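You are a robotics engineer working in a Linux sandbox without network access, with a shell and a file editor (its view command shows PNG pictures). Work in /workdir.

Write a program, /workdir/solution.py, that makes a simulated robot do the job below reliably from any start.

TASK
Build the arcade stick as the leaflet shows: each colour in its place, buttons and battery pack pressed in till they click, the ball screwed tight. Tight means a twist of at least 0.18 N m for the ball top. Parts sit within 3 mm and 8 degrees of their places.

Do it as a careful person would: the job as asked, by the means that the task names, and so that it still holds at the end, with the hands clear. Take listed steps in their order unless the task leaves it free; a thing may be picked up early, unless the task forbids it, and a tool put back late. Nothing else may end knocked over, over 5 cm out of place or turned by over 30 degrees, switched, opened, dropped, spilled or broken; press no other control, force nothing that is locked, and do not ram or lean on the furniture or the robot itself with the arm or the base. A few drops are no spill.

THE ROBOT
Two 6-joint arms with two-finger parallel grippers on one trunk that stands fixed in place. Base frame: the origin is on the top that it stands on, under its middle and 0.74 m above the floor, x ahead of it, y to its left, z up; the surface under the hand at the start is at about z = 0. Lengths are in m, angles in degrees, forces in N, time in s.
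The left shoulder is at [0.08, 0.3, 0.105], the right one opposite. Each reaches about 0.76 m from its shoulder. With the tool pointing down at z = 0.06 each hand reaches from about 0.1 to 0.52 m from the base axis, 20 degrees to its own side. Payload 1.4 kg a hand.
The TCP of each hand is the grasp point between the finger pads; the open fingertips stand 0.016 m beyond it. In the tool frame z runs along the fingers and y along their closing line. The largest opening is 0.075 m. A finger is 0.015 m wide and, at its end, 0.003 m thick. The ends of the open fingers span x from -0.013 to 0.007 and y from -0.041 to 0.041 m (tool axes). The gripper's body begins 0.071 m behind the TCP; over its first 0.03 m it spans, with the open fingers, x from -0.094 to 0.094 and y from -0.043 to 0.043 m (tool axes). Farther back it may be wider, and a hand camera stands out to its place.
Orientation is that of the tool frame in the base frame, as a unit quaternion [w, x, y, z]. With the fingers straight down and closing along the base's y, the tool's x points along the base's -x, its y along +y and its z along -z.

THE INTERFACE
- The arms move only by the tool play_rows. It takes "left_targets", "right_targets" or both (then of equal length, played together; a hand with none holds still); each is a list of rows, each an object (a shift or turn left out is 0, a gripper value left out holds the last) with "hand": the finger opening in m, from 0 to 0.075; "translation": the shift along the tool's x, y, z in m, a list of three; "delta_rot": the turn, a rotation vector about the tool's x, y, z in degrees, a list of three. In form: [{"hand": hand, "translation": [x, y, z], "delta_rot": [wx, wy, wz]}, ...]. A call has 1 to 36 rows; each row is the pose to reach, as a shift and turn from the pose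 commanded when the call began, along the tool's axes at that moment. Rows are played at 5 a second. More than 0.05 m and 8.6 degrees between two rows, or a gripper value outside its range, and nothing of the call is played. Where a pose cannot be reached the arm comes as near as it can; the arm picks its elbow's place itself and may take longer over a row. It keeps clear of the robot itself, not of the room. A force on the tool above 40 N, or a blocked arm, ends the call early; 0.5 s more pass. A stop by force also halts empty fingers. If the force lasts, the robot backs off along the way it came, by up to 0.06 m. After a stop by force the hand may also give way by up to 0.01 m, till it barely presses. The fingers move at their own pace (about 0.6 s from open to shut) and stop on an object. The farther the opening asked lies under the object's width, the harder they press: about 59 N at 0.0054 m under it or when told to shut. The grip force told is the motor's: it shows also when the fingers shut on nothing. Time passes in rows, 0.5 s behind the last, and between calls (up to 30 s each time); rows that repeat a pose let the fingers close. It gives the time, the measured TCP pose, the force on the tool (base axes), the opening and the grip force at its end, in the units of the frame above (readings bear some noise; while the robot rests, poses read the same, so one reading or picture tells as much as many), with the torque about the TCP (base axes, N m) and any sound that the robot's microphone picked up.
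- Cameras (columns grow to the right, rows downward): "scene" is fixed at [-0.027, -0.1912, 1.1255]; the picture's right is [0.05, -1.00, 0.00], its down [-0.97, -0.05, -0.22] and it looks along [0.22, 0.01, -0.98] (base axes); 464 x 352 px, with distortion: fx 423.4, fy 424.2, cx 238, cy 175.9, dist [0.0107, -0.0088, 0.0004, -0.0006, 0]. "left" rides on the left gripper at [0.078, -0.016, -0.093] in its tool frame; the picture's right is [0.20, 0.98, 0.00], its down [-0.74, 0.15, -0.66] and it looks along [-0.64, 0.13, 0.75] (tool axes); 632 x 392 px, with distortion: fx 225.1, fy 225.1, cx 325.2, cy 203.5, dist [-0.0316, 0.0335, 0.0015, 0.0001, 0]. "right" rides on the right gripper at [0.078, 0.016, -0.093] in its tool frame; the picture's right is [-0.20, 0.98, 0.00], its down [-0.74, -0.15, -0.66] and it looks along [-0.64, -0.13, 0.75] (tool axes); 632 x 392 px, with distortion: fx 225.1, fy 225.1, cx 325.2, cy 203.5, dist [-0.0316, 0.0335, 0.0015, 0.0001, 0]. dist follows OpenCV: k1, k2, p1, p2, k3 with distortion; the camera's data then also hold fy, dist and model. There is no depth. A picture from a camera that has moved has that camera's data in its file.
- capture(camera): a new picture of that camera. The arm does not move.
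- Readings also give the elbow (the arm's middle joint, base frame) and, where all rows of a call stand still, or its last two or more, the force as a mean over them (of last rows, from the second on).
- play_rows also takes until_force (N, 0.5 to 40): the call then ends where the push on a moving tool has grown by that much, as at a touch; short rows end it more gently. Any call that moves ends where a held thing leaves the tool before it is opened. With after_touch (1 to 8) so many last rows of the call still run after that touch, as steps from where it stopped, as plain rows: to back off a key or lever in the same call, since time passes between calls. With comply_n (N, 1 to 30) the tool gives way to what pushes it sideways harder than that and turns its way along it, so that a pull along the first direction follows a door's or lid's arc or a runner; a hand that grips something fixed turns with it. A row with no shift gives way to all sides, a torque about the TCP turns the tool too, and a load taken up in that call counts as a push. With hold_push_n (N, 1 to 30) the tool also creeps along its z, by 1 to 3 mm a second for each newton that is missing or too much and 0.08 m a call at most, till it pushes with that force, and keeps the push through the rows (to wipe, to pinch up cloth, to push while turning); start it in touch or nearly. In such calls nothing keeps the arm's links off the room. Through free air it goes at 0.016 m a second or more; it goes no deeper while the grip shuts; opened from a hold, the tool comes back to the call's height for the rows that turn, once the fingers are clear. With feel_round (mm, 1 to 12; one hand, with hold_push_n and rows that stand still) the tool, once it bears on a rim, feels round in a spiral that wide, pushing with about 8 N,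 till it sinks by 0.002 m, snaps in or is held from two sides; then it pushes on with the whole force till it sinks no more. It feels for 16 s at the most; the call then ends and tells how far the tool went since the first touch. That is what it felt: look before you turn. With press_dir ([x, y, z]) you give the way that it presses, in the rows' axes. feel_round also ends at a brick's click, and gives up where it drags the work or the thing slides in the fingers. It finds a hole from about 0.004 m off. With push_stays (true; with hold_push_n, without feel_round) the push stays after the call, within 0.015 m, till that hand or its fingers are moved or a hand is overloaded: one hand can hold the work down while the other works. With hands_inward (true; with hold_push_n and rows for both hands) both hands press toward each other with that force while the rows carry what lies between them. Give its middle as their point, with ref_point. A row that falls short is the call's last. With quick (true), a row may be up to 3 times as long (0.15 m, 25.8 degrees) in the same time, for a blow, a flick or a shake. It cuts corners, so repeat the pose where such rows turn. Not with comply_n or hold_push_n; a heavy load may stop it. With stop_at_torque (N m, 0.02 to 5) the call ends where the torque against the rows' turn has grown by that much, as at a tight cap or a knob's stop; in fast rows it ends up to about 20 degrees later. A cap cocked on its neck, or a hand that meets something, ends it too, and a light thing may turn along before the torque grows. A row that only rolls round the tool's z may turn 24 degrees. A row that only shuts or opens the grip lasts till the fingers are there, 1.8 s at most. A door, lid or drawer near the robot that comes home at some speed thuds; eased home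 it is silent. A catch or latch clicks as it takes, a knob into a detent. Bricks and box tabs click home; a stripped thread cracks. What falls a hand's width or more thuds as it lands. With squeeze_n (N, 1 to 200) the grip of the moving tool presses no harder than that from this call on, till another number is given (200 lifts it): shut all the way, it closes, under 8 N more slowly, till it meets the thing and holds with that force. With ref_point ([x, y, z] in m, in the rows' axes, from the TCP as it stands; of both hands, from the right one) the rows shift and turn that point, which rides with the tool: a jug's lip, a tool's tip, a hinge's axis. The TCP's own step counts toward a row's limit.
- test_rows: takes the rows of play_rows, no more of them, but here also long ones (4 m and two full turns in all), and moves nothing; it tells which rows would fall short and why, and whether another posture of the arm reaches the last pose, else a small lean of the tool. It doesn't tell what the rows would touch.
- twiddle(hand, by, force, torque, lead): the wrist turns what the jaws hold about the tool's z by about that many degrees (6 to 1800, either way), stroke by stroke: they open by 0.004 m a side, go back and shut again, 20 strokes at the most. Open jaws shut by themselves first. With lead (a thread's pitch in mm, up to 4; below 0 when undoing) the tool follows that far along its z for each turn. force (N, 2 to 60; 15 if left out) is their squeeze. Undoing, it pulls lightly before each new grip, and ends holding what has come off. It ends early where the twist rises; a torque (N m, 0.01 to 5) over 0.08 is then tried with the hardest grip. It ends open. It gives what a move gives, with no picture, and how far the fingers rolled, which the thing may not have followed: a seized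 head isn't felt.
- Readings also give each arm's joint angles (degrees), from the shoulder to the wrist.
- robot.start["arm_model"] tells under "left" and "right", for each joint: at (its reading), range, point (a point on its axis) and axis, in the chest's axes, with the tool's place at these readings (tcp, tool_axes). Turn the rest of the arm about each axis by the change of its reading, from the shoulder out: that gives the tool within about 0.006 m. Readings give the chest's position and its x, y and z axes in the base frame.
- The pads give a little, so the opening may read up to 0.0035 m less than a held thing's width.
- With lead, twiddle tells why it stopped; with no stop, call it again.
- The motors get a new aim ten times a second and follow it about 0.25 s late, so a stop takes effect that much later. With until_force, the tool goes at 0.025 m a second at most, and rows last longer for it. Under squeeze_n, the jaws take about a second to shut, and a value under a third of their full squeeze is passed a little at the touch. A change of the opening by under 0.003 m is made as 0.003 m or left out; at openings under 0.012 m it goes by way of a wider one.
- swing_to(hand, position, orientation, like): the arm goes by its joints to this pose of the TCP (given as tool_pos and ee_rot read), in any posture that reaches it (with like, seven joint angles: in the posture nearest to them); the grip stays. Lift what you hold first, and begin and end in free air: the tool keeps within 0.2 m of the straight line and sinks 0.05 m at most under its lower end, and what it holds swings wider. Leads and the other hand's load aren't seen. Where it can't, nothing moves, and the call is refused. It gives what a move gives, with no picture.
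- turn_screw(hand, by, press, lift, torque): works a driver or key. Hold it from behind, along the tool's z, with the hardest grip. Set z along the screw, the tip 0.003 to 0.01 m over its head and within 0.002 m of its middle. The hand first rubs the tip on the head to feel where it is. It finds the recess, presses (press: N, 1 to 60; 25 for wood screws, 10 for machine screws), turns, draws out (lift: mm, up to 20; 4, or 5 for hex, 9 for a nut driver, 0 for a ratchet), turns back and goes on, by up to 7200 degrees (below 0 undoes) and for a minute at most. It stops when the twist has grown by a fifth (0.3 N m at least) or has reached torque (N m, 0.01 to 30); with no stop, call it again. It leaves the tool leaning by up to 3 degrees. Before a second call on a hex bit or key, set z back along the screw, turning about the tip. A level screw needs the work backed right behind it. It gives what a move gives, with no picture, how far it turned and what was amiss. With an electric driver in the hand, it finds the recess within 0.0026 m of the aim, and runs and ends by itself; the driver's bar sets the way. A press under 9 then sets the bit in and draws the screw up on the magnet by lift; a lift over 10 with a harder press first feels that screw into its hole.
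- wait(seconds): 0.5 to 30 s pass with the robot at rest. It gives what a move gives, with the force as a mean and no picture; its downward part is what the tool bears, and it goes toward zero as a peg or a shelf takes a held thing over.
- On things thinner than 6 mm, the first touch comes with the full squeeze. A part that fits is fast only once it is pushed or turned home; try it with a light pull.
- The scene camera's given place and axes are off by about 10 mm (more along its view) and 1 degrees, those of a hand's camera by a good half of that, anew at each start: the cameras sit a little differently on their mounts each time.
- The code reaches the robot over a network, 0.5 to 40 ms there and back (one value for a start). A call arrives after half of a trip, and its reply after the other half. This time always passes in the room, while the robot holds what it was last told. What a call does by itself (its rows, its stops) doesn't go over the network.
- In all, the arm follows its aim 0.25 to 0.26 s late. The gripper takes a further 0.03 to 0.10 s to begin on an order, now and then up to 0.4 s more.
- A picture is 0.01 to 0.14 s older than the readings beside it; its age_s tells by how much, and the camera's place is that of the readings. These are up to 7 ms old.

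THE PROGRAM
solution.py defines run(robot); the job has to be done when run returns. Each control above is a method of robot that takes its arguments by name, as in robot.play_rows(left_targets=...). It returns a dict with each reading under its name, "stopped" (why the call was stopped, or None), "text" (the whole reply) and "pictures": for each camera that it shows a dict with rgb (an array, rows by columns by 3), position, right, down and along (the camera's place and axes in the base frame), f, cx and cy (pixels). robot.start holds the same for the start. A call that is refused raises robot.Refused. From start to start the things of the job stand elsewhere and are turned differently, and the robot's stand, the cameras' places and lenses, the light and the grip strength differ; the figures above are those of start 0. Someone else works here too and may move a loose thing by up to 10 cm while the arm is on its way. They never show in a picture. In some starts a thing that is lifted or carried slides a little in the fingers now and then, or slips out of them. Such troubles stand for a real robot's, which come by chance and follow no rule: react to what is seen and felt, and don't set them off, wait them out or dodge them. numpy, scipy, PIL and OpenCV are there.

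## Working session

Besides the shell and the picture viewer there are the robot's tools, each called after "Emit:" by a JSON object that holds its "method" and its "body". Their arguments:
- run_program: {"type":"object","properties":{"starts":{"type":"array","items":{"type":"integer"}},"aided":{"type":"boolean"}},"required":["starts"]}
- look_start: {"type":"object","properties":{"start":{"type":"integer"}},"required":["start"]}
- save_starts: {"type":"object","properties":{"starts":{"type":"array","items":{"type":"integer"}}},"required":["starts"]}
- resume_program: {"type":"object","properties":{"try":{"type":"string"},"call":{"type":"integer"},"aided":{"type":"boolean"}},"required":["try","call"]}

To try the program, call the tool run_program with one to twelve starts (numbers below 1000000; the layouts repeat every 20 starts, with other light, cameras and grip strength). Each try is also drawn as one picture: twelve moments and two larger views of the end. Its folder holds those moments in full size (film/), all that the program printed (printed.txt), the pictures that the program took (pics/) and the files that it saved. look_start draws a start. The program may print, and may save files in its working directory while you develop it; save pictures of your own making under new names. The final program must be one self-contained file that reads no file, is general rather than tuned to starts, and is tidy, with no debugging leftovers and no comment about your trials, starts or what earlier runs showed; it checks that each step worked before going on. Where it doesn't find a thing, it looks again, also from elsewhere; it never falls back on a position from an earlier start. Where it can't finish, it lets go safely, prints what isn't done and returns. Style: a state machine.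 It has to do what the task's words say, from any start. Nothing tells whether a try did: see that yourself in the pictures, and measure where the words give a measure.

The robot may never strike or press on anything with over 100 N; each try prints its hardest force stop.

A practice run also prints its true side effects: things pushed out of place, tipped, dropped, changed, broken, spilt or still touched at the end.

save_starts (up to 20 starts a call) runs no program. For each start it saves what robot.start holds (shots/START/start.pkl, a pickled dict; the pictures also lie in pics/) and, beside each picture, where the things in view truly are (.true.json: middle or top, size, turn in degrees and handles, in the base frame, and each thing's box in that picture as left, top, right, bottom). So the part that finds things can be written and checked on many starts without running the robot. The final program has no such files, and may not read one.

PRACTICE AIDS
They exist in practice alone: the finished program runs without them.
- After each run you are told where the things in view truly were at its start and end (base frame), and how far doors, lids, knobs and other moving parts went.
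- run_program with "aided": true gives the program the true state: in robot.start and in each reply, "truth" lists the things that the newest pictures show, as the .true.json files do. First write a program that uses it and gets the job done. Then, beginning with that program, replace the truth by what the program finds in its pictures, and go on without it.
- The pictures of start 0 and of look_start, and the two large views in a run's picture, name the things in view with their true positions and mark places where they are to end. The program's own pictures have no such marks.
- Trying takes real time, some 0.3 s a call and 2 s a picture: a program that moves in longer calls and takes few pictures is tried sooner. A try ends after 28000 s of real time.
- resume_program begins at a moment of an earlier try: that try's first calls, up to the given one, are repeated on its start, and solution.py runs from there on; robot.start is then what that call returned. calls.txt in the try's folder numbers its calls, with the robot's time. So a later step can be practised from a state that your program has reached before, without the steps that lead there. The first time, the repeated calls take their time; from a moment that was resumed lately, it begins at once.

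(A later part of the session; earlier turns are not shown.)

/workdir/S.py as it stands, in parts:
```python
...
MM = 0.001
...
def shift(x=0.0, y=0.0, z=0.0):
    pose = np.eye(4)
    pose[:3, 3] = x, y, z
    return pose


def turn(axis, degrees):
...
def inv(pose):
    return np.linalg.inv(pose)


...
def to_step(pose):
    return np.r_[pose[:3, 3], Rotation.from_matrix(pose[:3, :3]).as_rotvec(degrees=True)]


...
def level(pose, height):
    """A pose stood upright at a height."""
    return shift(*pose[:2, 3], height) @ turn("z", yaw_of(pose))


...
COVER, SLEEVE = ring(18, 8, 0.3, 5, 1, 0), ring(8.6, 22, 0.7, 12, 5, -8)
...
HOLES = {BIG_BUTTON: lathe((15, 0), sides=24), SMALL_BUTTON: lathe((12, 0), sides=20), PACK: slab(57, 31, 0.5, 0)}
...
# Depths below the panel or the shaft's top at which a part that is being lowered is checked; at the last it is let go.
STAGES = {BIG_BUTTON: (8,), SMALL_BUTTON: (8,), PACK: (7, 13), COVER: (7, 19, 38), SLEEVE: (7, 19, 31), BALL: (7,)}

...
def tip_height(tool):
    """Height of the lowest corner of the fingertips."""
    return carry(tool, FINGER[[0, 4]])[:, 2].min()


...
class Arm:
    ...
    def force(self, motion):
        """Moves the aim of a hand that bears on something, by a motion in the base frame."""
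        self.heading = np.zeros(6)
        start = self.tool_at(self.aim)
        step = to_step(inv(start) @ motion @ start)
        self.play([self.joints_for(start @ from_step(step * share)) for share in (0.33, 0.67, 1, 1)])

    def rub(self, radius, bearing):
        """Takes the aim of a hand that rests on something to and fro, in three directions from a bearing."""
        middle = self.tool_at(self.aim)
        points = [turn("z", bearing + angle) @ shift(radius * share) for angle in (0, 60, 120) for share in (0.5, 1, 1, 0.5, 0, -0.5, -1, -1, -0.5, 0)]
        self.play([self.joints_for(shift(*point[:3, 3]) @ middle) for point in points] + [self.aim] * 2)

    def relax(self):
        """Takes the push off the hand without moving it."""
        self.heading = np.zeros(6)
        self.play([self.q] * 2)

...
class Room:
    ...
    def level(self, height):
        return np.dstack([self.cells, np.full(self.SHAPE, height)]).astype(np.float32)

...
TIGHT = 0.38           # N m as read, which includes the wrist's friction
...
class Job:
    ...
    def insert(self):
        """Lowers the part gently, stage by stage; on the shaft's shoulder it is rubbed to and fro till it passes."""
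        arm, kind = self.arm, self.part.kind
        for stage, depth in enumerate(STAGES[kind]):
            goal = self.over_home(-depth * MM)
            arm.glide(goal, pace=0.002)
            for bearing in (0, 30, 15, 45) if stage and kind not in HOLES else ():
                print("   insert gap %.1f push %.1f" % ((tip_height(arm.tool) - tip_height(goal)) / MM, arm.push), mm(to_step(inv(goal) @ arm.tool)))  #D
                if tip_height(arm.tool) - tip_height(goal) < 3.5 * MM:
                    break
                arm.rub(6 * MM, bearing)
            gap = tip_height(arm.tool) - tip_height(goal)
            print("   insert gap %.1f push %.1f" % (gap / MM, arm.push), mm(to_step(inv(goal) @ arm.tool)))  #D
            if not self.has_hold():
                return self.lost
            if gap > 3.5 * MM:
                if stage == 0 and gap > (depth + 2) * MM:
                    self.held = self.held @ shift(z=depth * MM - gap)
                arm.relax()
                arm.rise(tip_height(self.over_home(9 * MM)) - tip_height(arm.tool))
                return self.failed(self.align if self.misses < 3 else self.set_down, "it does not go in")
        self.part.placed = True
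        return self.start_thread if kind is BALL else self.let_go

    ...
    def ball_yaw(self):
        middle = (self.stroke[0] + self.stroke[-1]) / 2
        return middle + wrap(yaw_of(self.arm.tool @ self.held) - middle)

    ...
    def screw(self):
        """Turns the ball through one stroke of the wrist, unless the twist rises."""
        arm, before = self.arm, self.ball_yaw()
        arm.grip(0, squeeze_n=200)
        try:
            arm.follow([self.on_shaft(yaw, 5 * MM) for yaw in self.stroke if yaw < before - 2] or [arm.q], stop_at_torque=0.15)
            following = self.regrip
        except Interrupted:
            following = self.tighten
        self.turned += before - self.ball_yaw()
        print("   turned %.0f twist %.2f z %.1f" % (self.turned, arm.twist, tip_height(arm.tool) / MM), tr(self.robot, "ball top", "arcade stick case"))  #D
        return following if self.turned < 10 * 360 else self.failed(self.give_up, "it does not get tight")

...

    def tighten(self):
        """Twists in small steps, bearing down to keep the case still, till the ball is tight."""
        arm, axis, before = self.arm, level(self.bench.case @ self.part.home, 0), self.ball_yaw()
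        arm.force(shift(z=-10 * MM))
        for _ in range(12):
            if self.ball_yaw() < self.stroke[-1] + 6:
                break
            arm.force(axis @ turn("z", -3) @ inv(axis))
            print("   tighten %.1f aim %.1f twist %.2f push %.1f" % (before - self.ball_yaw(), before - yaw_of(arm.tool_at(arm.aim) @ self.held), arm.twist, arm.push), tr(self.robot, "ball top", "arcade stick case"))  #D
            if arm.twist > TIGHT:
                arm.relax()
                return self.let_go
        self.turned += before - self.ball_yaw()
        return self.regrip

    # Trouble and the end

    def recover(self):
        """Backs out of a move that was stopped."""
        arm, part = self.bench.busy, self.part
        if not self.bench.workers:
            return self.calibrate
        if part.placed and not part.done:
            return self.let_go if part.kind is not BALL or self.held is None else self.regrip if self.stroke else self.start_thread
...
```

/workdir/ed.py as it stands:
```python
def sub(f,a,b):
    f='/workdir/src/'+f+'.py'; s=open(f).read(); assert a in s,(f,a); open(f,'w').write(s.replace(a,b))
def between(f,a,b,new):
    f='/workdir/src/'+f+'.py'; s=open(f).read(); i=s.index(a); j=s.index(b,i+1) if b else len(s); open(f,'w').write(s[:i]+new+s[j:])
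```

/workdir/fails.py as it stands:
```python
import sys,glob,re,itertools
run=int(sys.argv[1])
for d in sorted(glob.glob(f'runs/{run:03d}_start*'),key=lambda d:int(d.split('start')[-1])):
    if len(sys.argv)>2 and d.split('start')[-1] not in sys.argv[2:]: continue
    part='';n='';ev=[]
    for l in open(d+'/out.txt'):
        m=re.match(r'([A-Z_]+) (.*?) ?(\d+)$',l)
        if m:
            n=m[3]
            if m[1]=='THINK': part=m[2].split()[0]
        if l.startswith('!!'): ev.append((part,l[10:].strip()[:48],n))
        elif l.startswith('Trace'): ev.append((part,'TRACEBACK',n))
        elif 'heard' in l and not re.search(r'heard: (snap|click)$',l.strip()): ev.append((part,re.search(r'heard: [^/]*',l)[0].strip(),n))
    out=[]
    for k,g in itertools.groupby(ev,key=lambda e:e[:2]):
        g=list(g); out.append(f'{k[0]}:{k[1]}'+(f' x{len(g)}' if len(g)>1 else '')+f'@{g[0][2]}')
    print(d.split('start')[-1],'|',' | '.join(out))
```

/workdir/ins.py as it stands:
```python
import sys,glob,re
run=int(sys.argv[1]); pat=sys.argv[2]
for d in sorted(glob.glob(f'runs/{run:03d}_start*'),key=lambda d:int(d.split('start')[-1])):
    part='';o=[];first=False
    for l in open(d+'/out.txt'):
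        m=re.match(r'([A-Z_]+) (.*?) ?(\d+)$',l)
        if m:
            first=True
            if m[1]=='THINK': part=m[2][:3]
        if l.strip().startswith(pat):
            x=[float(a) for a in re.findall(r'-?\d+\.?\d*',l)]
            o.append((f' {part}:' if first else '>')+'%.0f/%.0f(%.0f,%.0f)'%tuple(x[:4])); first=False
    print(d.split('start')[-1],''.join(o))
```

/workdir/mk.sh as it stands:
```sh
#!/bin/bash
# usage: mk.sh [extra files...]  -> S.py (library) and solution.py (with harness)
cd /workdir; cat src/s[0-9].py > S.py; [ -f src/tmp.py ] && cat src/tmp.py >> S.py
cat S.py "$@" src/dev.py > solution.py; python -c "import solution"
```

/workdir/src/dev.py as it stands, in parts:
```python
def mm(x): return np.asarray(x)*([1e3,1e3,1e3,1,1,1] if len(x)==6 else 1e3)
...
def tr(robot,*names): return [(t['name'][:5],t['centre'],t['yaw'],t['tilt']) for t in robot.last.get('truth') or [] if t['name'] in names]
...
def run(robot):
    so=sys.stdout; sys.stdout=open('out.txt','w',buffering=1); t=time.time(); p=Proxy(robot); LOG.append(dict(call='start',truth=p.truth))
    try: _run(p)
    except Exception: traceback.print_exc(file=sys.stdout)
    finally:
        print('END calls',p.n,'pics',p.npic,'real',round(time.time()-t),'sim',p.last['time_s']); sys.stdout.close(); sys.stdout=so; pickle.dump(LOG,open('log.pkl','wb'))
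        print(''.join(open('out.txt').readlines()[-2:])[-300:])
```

Emit:
{"method": "run_program", "body": {"starts": [22,28,32,24], "aided": true}}

```text
start 22: the program ran to its end; ended at 791 s after 432 calls; force stops 0; side effects: none; picture: runs/014_start22/film.png
truly, at the start (base frame, m): arcade stick case middle [0.282, -0.144, 0.044], turned -94.0 degrees; dust cover middle [0.34, 0.085, 0.004], turned -63.0 degrees; lever sleeve middle [0.31, 0.139, 0.011], turned -61.0 degrees; red arcade button middle [0.249, -0.337, 0.014], turned -99.0 degrees; yellow arcade button middle [0.153, 0.148, 0.014], turned -60.0 degrees; green arcade button middle [0.256, -0.414, 0.014], turned -107.0 degrees; blue arcade button middle [0.099, 0.008, 0.014], turned -97.0 degrees; orange arcade button middle [0.111, -0.417, 0.014], turned -110.0 degrees; white arcade button middle [0.238, 0.136, 0.014], turned -126.0 degrees; purple arcade button middle [0.254, 0.059, 0.014], turned -92.0 degrees; small black button middle [0.393, -0.345, 0.014], turned -69.0 degrees; small black button middle [0.313, -0.451, 0.014], turned -83.0 degrees; battery pack middle [0.384, -0.421, 0.016], turned -83.0 degrees; ball top middle [0.425, 0.126, 0.016], turned -100.0 degrees; folded white t-shirt middle [0.294, 0.32, 0.031], turned -89.0 degrees; folded yellow t-shirt middle [0.286, 0.312, 0.01], turned -91.0 degrees
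truly, at the end (base frame, m): arcade stick case middle [0.283, -0.144, 0.044], turned -94.0 degrees; dust cover middle [0.268, -0.048, 0.05], turned -168.0 degrees; lever sleeve middle [0.267, -0.047, 0.065], turned 171.0 degrees; red arcade button middle [0.249, -0.337, 0.014], turned -99.0 degrees; yellow arcade button middle [0.153, 0.148, 0.014], turned -60.0 degrees; green arcade button middle [0.256, -0.414, 0.014], turned -107.0 degrees; blue arcade button middle [0.099, 0.008, 0.014], turned -97.0 degrees; orange arcade button middle [0.111, -0.417, 0.014], turned -110.0 degrees; white arcade button middle [0.238, 0.136, 0.014], turned -126.0 degrees; purple arcade button middle [0.254, 0.059, 0.014], turned -92.0 degrees; pink arcade button middle [0.128, -0.361, 0.014], turned -95.0 degrees; small black button middle [0.393, -0.345, 0.014], turned -69.0 degrees; small black button middle [0.313, -0.451, 0.014], turned -83.0 degrees; battery pack middle [0.344, -0.073, 0.042], turned 86.0 degrees; ball top middle [0.267, -0.047, 0.091], turned 48.0 degrees; folded white t-shirt middle [0.294, 0.32, 0.031], turned -89.0 degrees
Not done: red button, yellow button, green button, blue button, orange button, white button, purple button, pink button, select button, start button
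END calls 432 pics 47 real 1085 sim 790.6

start 28: the program ran to its end; ended at 626 s after 297 calls; force stops 0; side effects: none; picture: runs/014_start28/film.png
truly, at the start (base frame, m): arcade stick case middle [0.226, -0.337, 0.044], turned -93.0 degrees; dust cover middle [0.358, -0.202, 0.004], turned -97.0 degrees; lever sleeve middle [0.306, -0.112, 0.011], turned -92.0 degrees; red arcade button middle [0.251, -0.546, 0.014], turned -89.0 degrees; yellow arcade button middle [0.105, -0.098, 0.014], turned -54.0 degrees; green arcade button middle [0.252, -0.637, 0.014], turned -83.0 degrees; blue arcade button middle [0.079, -0.163, 0.014], turned -105.0 degrees; orange arcade button middle [0.068, -0.515, 0.014], turned -116.0 degrees; white arcade button middle [0.179, -0.081, 0.014], turned -100.0 degrees; purple arcade button middle [0.241, -0.08, 0.014], turned -77.0 degrees; pink arcade button middle [0.132, -0.555, 0.014], turned -84.0 degrees; small black button middle [0.373, -0.522, 0.014], turned -80.0 degrees; small black button middle [0.425, -0.509, 0.014], turned -82.0 degrees; battery pack middle [0.442, -0.579, 0.016], turned -85.0 degrees; ball top middle [0.382, -0.074, 0.016], turned -78.0 degrees; leaflet middle [0.537, -0.262, 0.133], turned -87.0 degrees
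truly, at the end (base frame, m): arcade stick case middle [0.226, -0.338, 0.044], turned -92.0 degrees; dust cover middle [0.208, -0.242, 0.05], turned -148.0 degrees; lever sleeve middle [0.208, -0.242, 0.065], turned -167.0 degrees; red arcade button middle [0.251, -0.546, 0.014], turned -89.0 degrees; yellow arcade button middle [0.105, -0.098, 0.014], turned -54.0 degrees; green arcade button middle [0.252, -0.637, 0.014], turned -83.0 degrees; blue arcade button middle [0.079, -0.163, 0.014], turned -105.0 degrees; orange arcade button middle [0.068, -0.515, 0.014], turned -116.0 degrees; white arcade button middle [0.179, -0.081, 0.014], turned -100.0 degrees; purple arcade button middle [0.241, -0.08, 0.014], turned -77.0 degrees; pink arcade button middle [0.132, -0.555, 0.014], turned -84.0 degrees; small black button middle [0.373, -0.522, 0.014], turned -80.0 degrees; small black button middle [0.425, -0.509, 0.014], turned -82.0 degrees; battery pack middle [0.285, -0.265, 0.042], turned -92.0 degrees; ball top middle [0.208, -0.242, 0.091], turned 115.0 degrees; leaflet middle [0.537, -0.262, 0.133], turned -87.0 degrees
Not done: red button, yellow button, green button, blue button, orange button, white button, purple button, pink button, select button, start button
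END calls 297 pics 43 real 938 sim 626.3

start 32: the program ran to its end; ended at 601 s after 295 calls; force stops 0; side effects: none; picture: runs/014_start32/film.png
truly, at the start (base frame, m): arcade stick case middle [0.261, -0.343, 0.044], turned -86.0 degrees; dust cover middle [0.314, -0.147, 0.004], turned -76.0 degrees; lever sleeve middle [0.386, -0.14, 0.011], turned -50.0 degrees; red arcade button middle [0.257, -0.544, 0.014], turned -70.0 degrees; yellow arcade button middle [0.099, -0.087, 0.014], turned -63.0 degrees; green arcade button middle [0.241, -0.639, 0.014], turned -100.0 degrees; blue arcade button middle [0.171, -0.097, 0.014], turned -124.0 degrees; orange arcade button middle [0.092, -0.594, 0.014], turned -100.0 degrees; white arcade button middle [0.245, -0.044, 0.014], turned -93.0 degrees; purple arcade button middle [0.249, -0.133, 0.014], turned -89.0 degrees; pink arcade button middle [0.082, -0.516, 0.014], turned -88.0 degrees; small black button middle [0.397, -0.486, 0.014], turned -84.0 degrees; small black button middle [0.326, -0.541, 0.014], turned -89.0 degrees; battery pack middle [0.387, -0.601, 0.016], turned -81.0 degrees; ball top middle [0.421, -0.089, 0.016], turned -114.0 degrees; leaflet middle [0.536, -0.362, 0.133], turned -87.0 degrees
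truly, at the end (base frame, m): arcade stick case middle [0.215, -0.341, 0.044], turned -86.0 degrees; dust cover middle [0.186, -0.248, 0.05], turned -131.0 degrees; lever sleeve middle [0.187, -0.248, 0.065], turned -150.0 degrees; red arcade button middle [0.257, -0.544, 0.014], turned -70.0 degrees; yellow arcade button middle [0.099, -0.087, 0.014], turned -63.0 degrees; green arcade button middle [0.241, -0.639, 0.014], turned -100.0 degrees; blue arcade button middle [0.171, -0.097, 0.014], turned -124.0 degrees; orange arcade button middle [0.092, -0.594, 0.014], turned -100.0 degrees; white arcade button middle [0.245, -0.044, 0.014], turned -93.0 degrees; purple arcade button middle [0.249, -0.133, 0.014], turned -89.0 degrees; pink arcade button middle [0.082, -0.516, 0.014], turned -88.0 degrees; small black button middle [0.397, -0.486, 0.014], turned -84.0 degrees; small black button middle [0.326, -0.541, 0.014], turned -89.0 degrees; battery pack middle [0.266, -0.262, 0.042], turned -86.0 degrees; ball top middle [0.187, -0.248, 0.091], turned 149.0 degrees; leaflet middle [0.536, -0.362, 0.133], turned -87.0 degrees
Not done: red button, yellow button, green button, blue button, orange button, white button, purple button, pink button, select button, start button
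END calls 295 pics 47 real 875 sim 601.5

start 24: the program ran to its end; ended at 654 s after 310 calls; force stops 0; side effects: none; picture: runs/014_start24/film.png
truly, at the start (base frame, m): arcade stick case middle [0.228, -0.334, 0.044], turned -91.0 degrees; dust cover middle [0.361, -0.23, 0.004], turned -88.0 degrees; lever sleeve middle [0.219, -0.066, 0.011], turned -106.0 degrees; red arcade button middle [0.266, -0.53, 0.014], turned -72.0 degrees; yellow arcade button middle [0.067, -0.091, 0.014], turned -58.0 degrees; green arcade button middle [0.249, -0.602, 0.014], turned -89.0 degrees; blue arcade button middle [0.138, -0.109, 0.014], turned -105.0 degrees; orange arcade button middle [0.111, -0.586, 0.014], turned -97.0 degrees; white arcade button middle [0.203, -0.111, 0.014], turned -80.0 degrees; purple arcade button middle [0.266, -0.118, 0.014], turned -103.0 degrees; pink arcade button middle [0.185, -0.559, 0.014], turned -105.0 degrees; small black button middle [0.387, -0.547, 0.014], turned -84.0 degrees; small black button middle [0.365, -0.629, 0.014], turned -61.0 degrees; battery pack middle [0.372, -0.458, 0.016], turned -84.0 degrees; ball top middle [0.398, -0.071, 0.016], turned -96.0 degrees; folded white t-shirt middle [0.294, 0.12, 0.031], turned -89.0 degrees
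truly, at the end (base frame, m): arcade stick case middle [0.228, -0.334, 0.044], turned -91.0 degrees; dust cover middle [0.208, -0.239, 0.05], turned 172.0 degrees; lever sleeve middle [0.208, -0.239, 0.065], turned -159.0 degrees; red arcade button middle [0.266, -0.53, 0.014], turned -72.0 degrees; yellow arcade button middle [0.067, -0.091, 0.014], turned -58.0 degrees; green arcade button middle [0.249, -0.602, 0.014], turned -89.0 degrees; blue arcade button middle [0.138, -0.109, 0.014], turned -105.0 degrees; orange arcade button middle [0.111, -0.586, 0.014], turned -97.0 degrees; white arcade button middle [0.203, -0.111, 0.014], turned -80.0 degrees; purple arcade button middle [0.266, -0.118, 0.014], turned -103.0 degrees; pink arcade button middle [0.185, -0.559, 0.014], turned -105.0 degrees; small black button middle [0.387, -0.547, 0.014], turned -84.0 degrees; small black button middle [0.365, -0.629, 0.014], turned -61.0 degrees; battery pack middle [0.286, -0.261, 0.042], turned -91.0 degrees; ball top middle [0.208, -0.239, 0.091], turned 102.0 degrees; leaflet middle [0.523, -0.392, 0.133], turned -88.0 degrees
Not done: red button, yellow button, green button, blue button, orange button, white button, purple button, pink button, select button, start button
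END calls 310 pics 44 real 944 sim 654.4
```

```bash
cd /workdir; python fails.py 14; python ins.py 14 insert; for s in 22 28; do grep -h "turned\|tighten\|thread\|stroke\|heard" runs/014_start$s/out.txt | grep -v "snap" | cut -c1-175 | sed "s/'arcad', //; s/'ball ', //" | tail -32; done
```

```text
22 | 
24 | dust:it does not go in@117
28 | 
32 | 
22  bat:-0/1(1,1)>-1/1(2,-0) dus:3/-0(-0,-1)>-1/0(-1,-0)>-1/0(-1,-0)>1/0(0,-0)>1/0(0,-0) sle:-1/1(-1,-1)>1/1(1,-0)>1/1(1,-0)>-0/1(0,-1)>-0/1(0,-1) bal:1/2(-0,-1)
24  bat:-2/1(1,-0)>-1/0(1,-0) dus:1/0(-1,1)>8/13(-0,1)>7/13(-1,0)>7/11(-0,1)>7/11(-0,1)>7/12(0,1) dus:-0/1(1,-0)>8/8(-1,0)>-2/1(-2,0)>-2/1(-2,0)>1/1(-2,1)>1/1(-2,1) sle:-0/1(-1,0)>7/9(-1,-0)>0/0(1,1)>0/0(1,1)>-0/-1(0,1)>-0/-1(0,1) bal:1/6(-0,1)
28  bat:-1/0(0,0)>-2/1(1,0) dus:2/0(-0,0)>7/10(-2,0)>5/9(-2,0)>-2/2(0,1)>-2/2(0,1)>4/2(-0,0)>-1/-0(1,0)>-1/-0(1,0) sle:0/1(-0,1)>-0/0(1,0)>-0/0(1,0)>-0/0(1,0)>-0/0(1,0) bal:1/4(-0,0)
32  bat:-0/0(0,0)>0/4(-1,-0) dus:1/0(-0,0)>8/11(1,-0)>-3/0(1,0)>-3/0(1,0)>1/1(1,-0)>1/1(1,-0) sle:0/1(-0,-0)>7/8(1,-1)>-1/2(1,1)>-1/2(1,1)>1/1(1,-0)>1/1(1,-0) bal:0/3(0,0)
   tighten 16.5 aim 17.9 twist 0.06 push 6.2 [([0.283, -0.144, 0.044], -94.0, 0), ([0.267, -0.047, 0.091], 136.0, 0)]
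   tighten 20.1 aim 20.9 twist 0.02 push 4.4 [([0.283, -0.144, 0.044], -94.0, 0), ([0.267, -0.047, 0.091], 133.0, 0)]
   tighten 22.5 aim 23.9 twist 0.07 push 4.1 [([0.283, -0.144, 0.044], -94.0, 0), ([0.267, -0.047, 0.091], 130.0, 0)]
   tighten 25.7 aim 26.9 twist 0.08 push 4.3 [([0.283, -0.144, 0.044], -94.0, 0), ([0.267, -0.047, 0.091], 127.0, 0)]
   tighten 28.4 aim 29.9 twist 0.06 push 4.1 [([0.283, -0.144, 0.044], -94.0, 0), ([0.267, -0.047, 0.091], 124.0, 0)]
   tighten 32.0 aim 32.9 twist 0.06 push 4.6 [([0.283, -0.144, 0.044], -94.0, 0), ([0.267, -0.047, 0.091], 120.0, 0)]
   tighten 35.1 aim 35.9 twist 0.08 push 6.2 [([0.283, -0.144, 0.044], -94.0, 0), ([0.267, -0.047, 0.091], 117.0, 0)]
   turned 2148 twist -0.01 z 78.5 [([0.283, -0.144, 0.044], -94.0, 0), ([0.267, -0.047, 0.091], 103.0, 0)]
   tighten 0.9 aim 3.0 twist 0.19 push 2.0 [([0.283, -0.144, 0.044], -94.0, 0), ([0.267, -0.047, 0.091], 103.0, 0)]
   tighten 3.8 aim 6.0 twist 0.10 push 2.5 [([0.283, -0.144, 0.044], -94.0, 0), ([0.267, -0.047, 0.091], 100.0, 0)]
   tighten 6.9 aim 9.0 twist 0.16 push 2.5 [([0.283, -0.144, 0.044], -94.0, 0), ([0.267, -0.047, 0.091], 97.0, 0)]
   tighten 10.0 aim 12.0 twist 0.21 push 1.9 [([0.283, -0.144, 0.044], -94.0, 0), ([0.267, -0.047, 0.091], 94.0, 0)]
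   tighten 12.6 aim 15.0 twist 0.25 push 0.6 [([0.283, -0.144, 0.044], -94.0, 0), ([0.267, -0.047, 0.091], 91.0, 0)]
   tighten 15.9 aim 18.0 twist 0.24 push 1.1 [([0.283, -0.144, 0.044], -94.0, 0), ([0.267, -0.047, 0.091], 88.0, 0)]
   tighten 17.8 aim 21.0 twist 0.27 push 2.3 [([0.283, -0.144, 0.044], -94.0, 0), ([0.267, -0.047, 0.091], 86.0, 0)]
   tighten 21.2 aim 24.0 twist 0.18 push 2.8 [([0.283, -0.144, 0.044], -94.0, 0), ([0.267, -0.047, 0.091], 83.0, 0)]
   tighten 23.8 aim 27.0 twist 0.22 push 2.2 [([0.283, -0.144, 0.044], -94.0, 0), ([0.267, -0.047, 0.091], 80.0, 0)]
   tighten 26.2 aim 30.0 twist 0.46 push 1.1 [([0.283, -0.144, 0.044], -94.0, 0), ([0.267, -0.047, 0.091], 78.0, 0)]
   tighten 28.7 aim 33.0 twist 0.45 push 0.8 [([0.283, -0.144, 0.044], -94.0, 0), ([0.267, -0.047, 0.091], 76.0, 0)]
   tighten 31.2 aim 36.0 twist 0.48 push 4.0 [([0.283, -0.144, 0.044], -94.0, 0), ([0.267, -0.047, 0.091], 73.0, 0)]
   turned 2182 twist 0.03 z 78.7 [([0.283, -0.144, 0.044], -94.0, 0), ([0.267, -0.047, 0.091], 71.0, 0)]
   tighten 0.4 aim 2.8 twist 0.31 push 4.0 [([0.283, -0.144, 0.044], -94.0, 0), ([0.267, -0.047, 0.091], 71.0, 0)]
   tighten 1.6 aim 5.8 twist 0.48 push 2.4 [([0.283, -0.144, 0.044], -94.0, 0), ([0.267, -0.047, 0.091], 70.0, 0)]
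   tighten 5.2 aim 8.8 twist 0.47 push 1.4 [([0.283, -0.144, 0.044], -94.0, 0), ([0.267, -0.047, 0.091], 66.0, 0)]
   tighten 7.1 aim 11.8 twist 0.65 push 1.7 [([0.283, -0.144, 0.044], -94.0, 0), ([0.267, -0.047, 0.091], 65.0, 0)]
   tighten 9.3 aim 14.8 twist 0.77 push 1.3 [([0.283, -0.144, 0.044], -94.0, 0), ([0.267, -0.047, 0.091], 63.0, 0)]
   tighten 12.3 aim 17.8 twist 0.80 push 0.7 [([0.283, -0.144, 0.044], -94.0, 0), ([0.267, -0.047, 0.091], 60.0, 0)]
   tighten 15.6 aim 20.8 twist 0.66 push 1.0 [([0.283, -0.144, 0.044], -94.0, 0), ([0.267, -0.047, 0.091], 57.0, 0)]
   tighten 18.7 aim 23.8 twist 0.60 push 0.1 [([0.283, -0.144, 0.044], -94.0, 0), ([0.267, -0.047, 0.091], 54.0, 0)]
   tighten 22.1 aim 26.8 twist 0.55 push 1.5 [([0.283, -0.144, 0.044], -94.0, 0), ([0.267, -0.047, 0.091], 50.0, 0)]
   tighten 24.0 aim 29.8 twist 0.80 push 1.3 [([0.283, -0.144, 0.044], -94.0, 0), ([0.267, -0.047, 0.091], 49.0, 0)]
   tighten 25.5 aim 32.8 twist 0.98 push 2.8 [([0.283, -0.144, 0.044], -94.0, 0), ([0.267, -0.047, 0.091], 48.0, 0)]
   tighten 28.9 aim 29.9 twist 0.06 push 8.9 [([0.226, -0.338, 0.044], -92.0, 0), ([0.208, -0.242, 0.095], -44.0, 0)]
   tighten 32.2 aim 32.9 twist 0.06 push 11.0 [([0.226, -0.338, 0.044], -92.0, 0), ([0.208, -0.242, 0.095], -47.0, 0)]
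   tighten 34.7 aim 35.9 twist 0.09 push 11.1 [([0.226, -0.338, 0.044], -92.0, 0), ([0.208, -0.242, 0.095], -50.0, 0)]
   turned 818 twist 0.00 z 82.4 [([0.226, -0.338, 0.044], -92.0, 0), ([0.208, -0.242, 0.094], 59.0, 0)]
   turned 1070 twist 0.04 z 81.8 [([0.226, -0.338, 0.044], -92.0, 0), ([0.208, -0.242, 0.094], 168.0, 0)]
   turned 1321 twist 0.07 z 79.7 [([0.226, -0.338, 0.044], -92.0, 0), ([0.208, -0.242, 0.093], -85.0, 0)]
   turned 1573 twist 0.02 z 80.0 [([0.226, -0.338, 0.044], -92.0, 0), ([0.208, -0.242, 0.092], 23.0, 0)]
   turned 1825 twist 0.05 z 79.7 [([0.226, -0.338, 0.044], -92.0, 0), ([0.208, -0.242, 0.092], 132.0, 0)]
   turned 2077 twist 0.04 z 79.6 [([0.226, -0.338, 0.044], -92.0, 0), ([0.208, -0.242, 0.091], -119.0, 0)]
   turned 2157 twist -0.01 z 78.5 [([0.226, -0.338, 0.044], -92.0, 0), ([0.208, -0.242, 0.091], 160.0, 0)]
   tighten 0.6 aim 2.9 twist 0.15 push 9.2 [([0.226, -0.338, 0.044], -92.0, 0), ([0.208, -0.242, 0.091], 160.0, 0)]
   tighten 2.8 aim 5.9 twist 0.26 push 9.6 [([0.226, -0.338, 0.044], -92.0, 0), ([0.208, -0.242, 0.091], 158.0, 0)]
   tighten 5.7 aim 8.9 twist 0.29 push 9.9 [([0.226, -0.338, 0.044], -92.0, 0), ([0.208, -0.242, 0.091], 155.0, 0)]
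   tighten 9.1 aim 11.9 twist 0.19 push 9.6 [([0.226, -0.338, 0.044], -92.0, 0), ([0.208, -0.242, 0.091], 151.0, 0)]
   tighten 12.7 aim 14.9 twist 0.13 push 9.2 [([0.226, -0.338, 0.044], -92.0, 0), ([0.208, -0.242, 0.091], 148.0, 0)]
   tighten 14.6 aim 17.9 twist 0.39 push 8.4 [([0.226, -0.338, 0.044], -92.0, 0), ([0.208, -0.242, 0.091], 146.0, 0)]
   tighten 16.8 aim 20.9 twist 0.46 push 9.2 [([0.226, -0.338, 0.044], -92.0, 0), ([0.208, -0.242, 0.091], 144.0, 0)]
   tighten 19.6 aim 23.9 twist 0.50 push 8.4 [([0.226, -0.338, 0.044], -92.0, 0), ([0.208, -0.242, 0.091], 142.0, 0)]
   tighten 21.9 aim 26.9 twist 0.51 push 9.6 [([0.226, -0.338, 0.044], -92.0, 0), ([0.208, -0.242, 0.091], 139.0, 0)]
   tighten 26.3 aim 29.9 twist 0.37 push 8.2 [([0.226, -0.338, 0.044], -92.0, 0), ([0.208, -0.242, 0.091], 135.0, 0)]
   tighten 28.7 aim 32.9 twist 0.45 push 7.9 [([0.226, -0.338, 0.044], -92.0, 0), ([0.208, -0.242, 0.091], 133.0, 0)]
   tighten 30.5 aim 35.9 twist 0.62 push 7.8 [([0.226, -0.338, 0.044], -92.0, 0), ([0.208, -0.242, 0.091], 132.0, 0)]
   turned 2188 twist 0.10 z 79.1 [([0.226, -0.338, 0.044], -92.0, 0), ([0.208, -0.242, 0.091], 134.0, 0)]
   tighten 0.4 aim 3.0 twist 0.31 push 9.9 [([0.226, -0.338, 0.044], -92.0, 0), ([0.208, -0.242, 0.091], 134.0, 0)]
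   tighten 1.8 aim 6.0 twist 0.52 push 8.5 [([0.226, -0.338, 0.044], -92.0, 0), ([0.208, -0.242, 0.091], 132.0, 0)]
   tighten 3.8 aim 9.0 twist 0.58 push 8.0 [([0.226, -0.338, 0.044], -92.0, 0), ([0.208, -0.242, 0.091], 131.0, 0)]
   tighten 6.1 aim 12.0 twist 0.74 push 7.6 [([0.226, -0.338, 0.044], -92.0, 0), ([0.208, -0.242, 0.091], 129.0, 0)]
   tighten 8.9 aim 15.0 twist 0.77 push 8.8 [([0.226, -0.338, 0.044], -92.0, 0), ([0.208, -0.242, 0.091], 126.0, 0)]
   tighten 12.3 aim 18.0 twist 0.68 push 8.4 [([0.226, -0.338, 0.044], -92.0, 0), ([0.208, -0.242, 0.091], 123.0, 0)]
   tighten 16.3 aim 21.0 twist 0.51 push 9.7 [([0.226, -0.338, 0.044], -92.0, 0), ([0.208, -0.242, 0.091], 119.0, 0)]
   tighten 18.8 aim 24.0 twist 0.50 push 8.9 [([0.226, -0.338, 0.044], -92.0, 0), ([0.208, -0.242, 0.091], 116.0, 0)]
   tighten 20.1 aim 27.0 twist 0.85 push 8.8 [([0.226, -0.338, 0.044], -92.0, 0), ([0.208, -0.242, 0.091], 115.0, 0)]
```

```bash
cd /workdir && grep -h "heard" runs/014*/out.txt | grep -v "heard: snap" | head -3; python - <<'E'
from ed import *
between('s8','    def tighten(','    # Trouble and the end','''    def tighten(self):
        """Twists in small steps, bearing down to keep the case still, till the mean of the last readings says tight."""
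        arm, axis, before = self.arm, level(self.bench.case @ self.part.home, 0), self.ball_yaw()
        arm.force(shift(z=-8 * MM))
        twists = []
        while self.ball_yaw() > self.stroke[-1] + 3 and len(twists) < 20:
            arm.force(axis @ turn("z", -3) @ inv(axis))
            twists.append(arm.twist)
            if len(twists) >= 5 and not TIGHT / 3 < np.mean(twists[-5:]) < TIGHT:
                break
        print("   tighten %.1f" % (before - self.ball_yaw()), twists, tr(self.robot, "ball top", "arcade stick case"))  #D
        self.turned += before - self.ball_yaw()
        arm.relax()
        if len(twists) >= 5 and np.mean(twists[-5:]) >= TIGHT:
            return self.let_go
        return self.regrip if len(twists) < 5 or max(twists) > TIGHT / 2 else self.screw

''')
sub('s8','stop_at_torque=0.15','stop_at_torque=0.2')
sub('s8','''            for bearing in (0, 30, 15, 45) if stage and kind not in HOLES else ():
                print("   insert gap %.1f push %.1f" % ((tip_height(arm.tool) - tip_height(goal)) / MM, arm.push), mm(to_step(inv(goal) @ arm.tool)))  #D
                if tip_height(arm.tool) - tip_height(goal) < 3.5 * MM:
                    break
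                arm.rub(6 * MM, bearing)
''','''            for radius, bearing in ((6, 0), (7, 30), (8, 15), (8, 45)) if stage and kind not in HOLES else ():
                if tip_height(arm.tool) - tip_height(goal) < 3.5 * MM:
                    break
                print("   insert gap %.1f push %.1f" % ((tip_height(arm.tool) - tip_height(goal)) / MM, arm.push), mm(to_step(inv(goal) @ arm.tool)))  #D
                arm.rub(radius * MM, bearing)
''')
sub('s2','COVER: (7, 19, 38), SLEEVE: (7, 19, 31)','COVER: (7, 18, 38), SLEEVE: (7, 18, 31)')
sub('dev',"print(''.join(open('out.txt').readlines()[-2:])[-300:])","print(''.join(open('out.txt').readlines()[-2:])[-200:])")
E
./mk.sh
```

```text
(no output)
```

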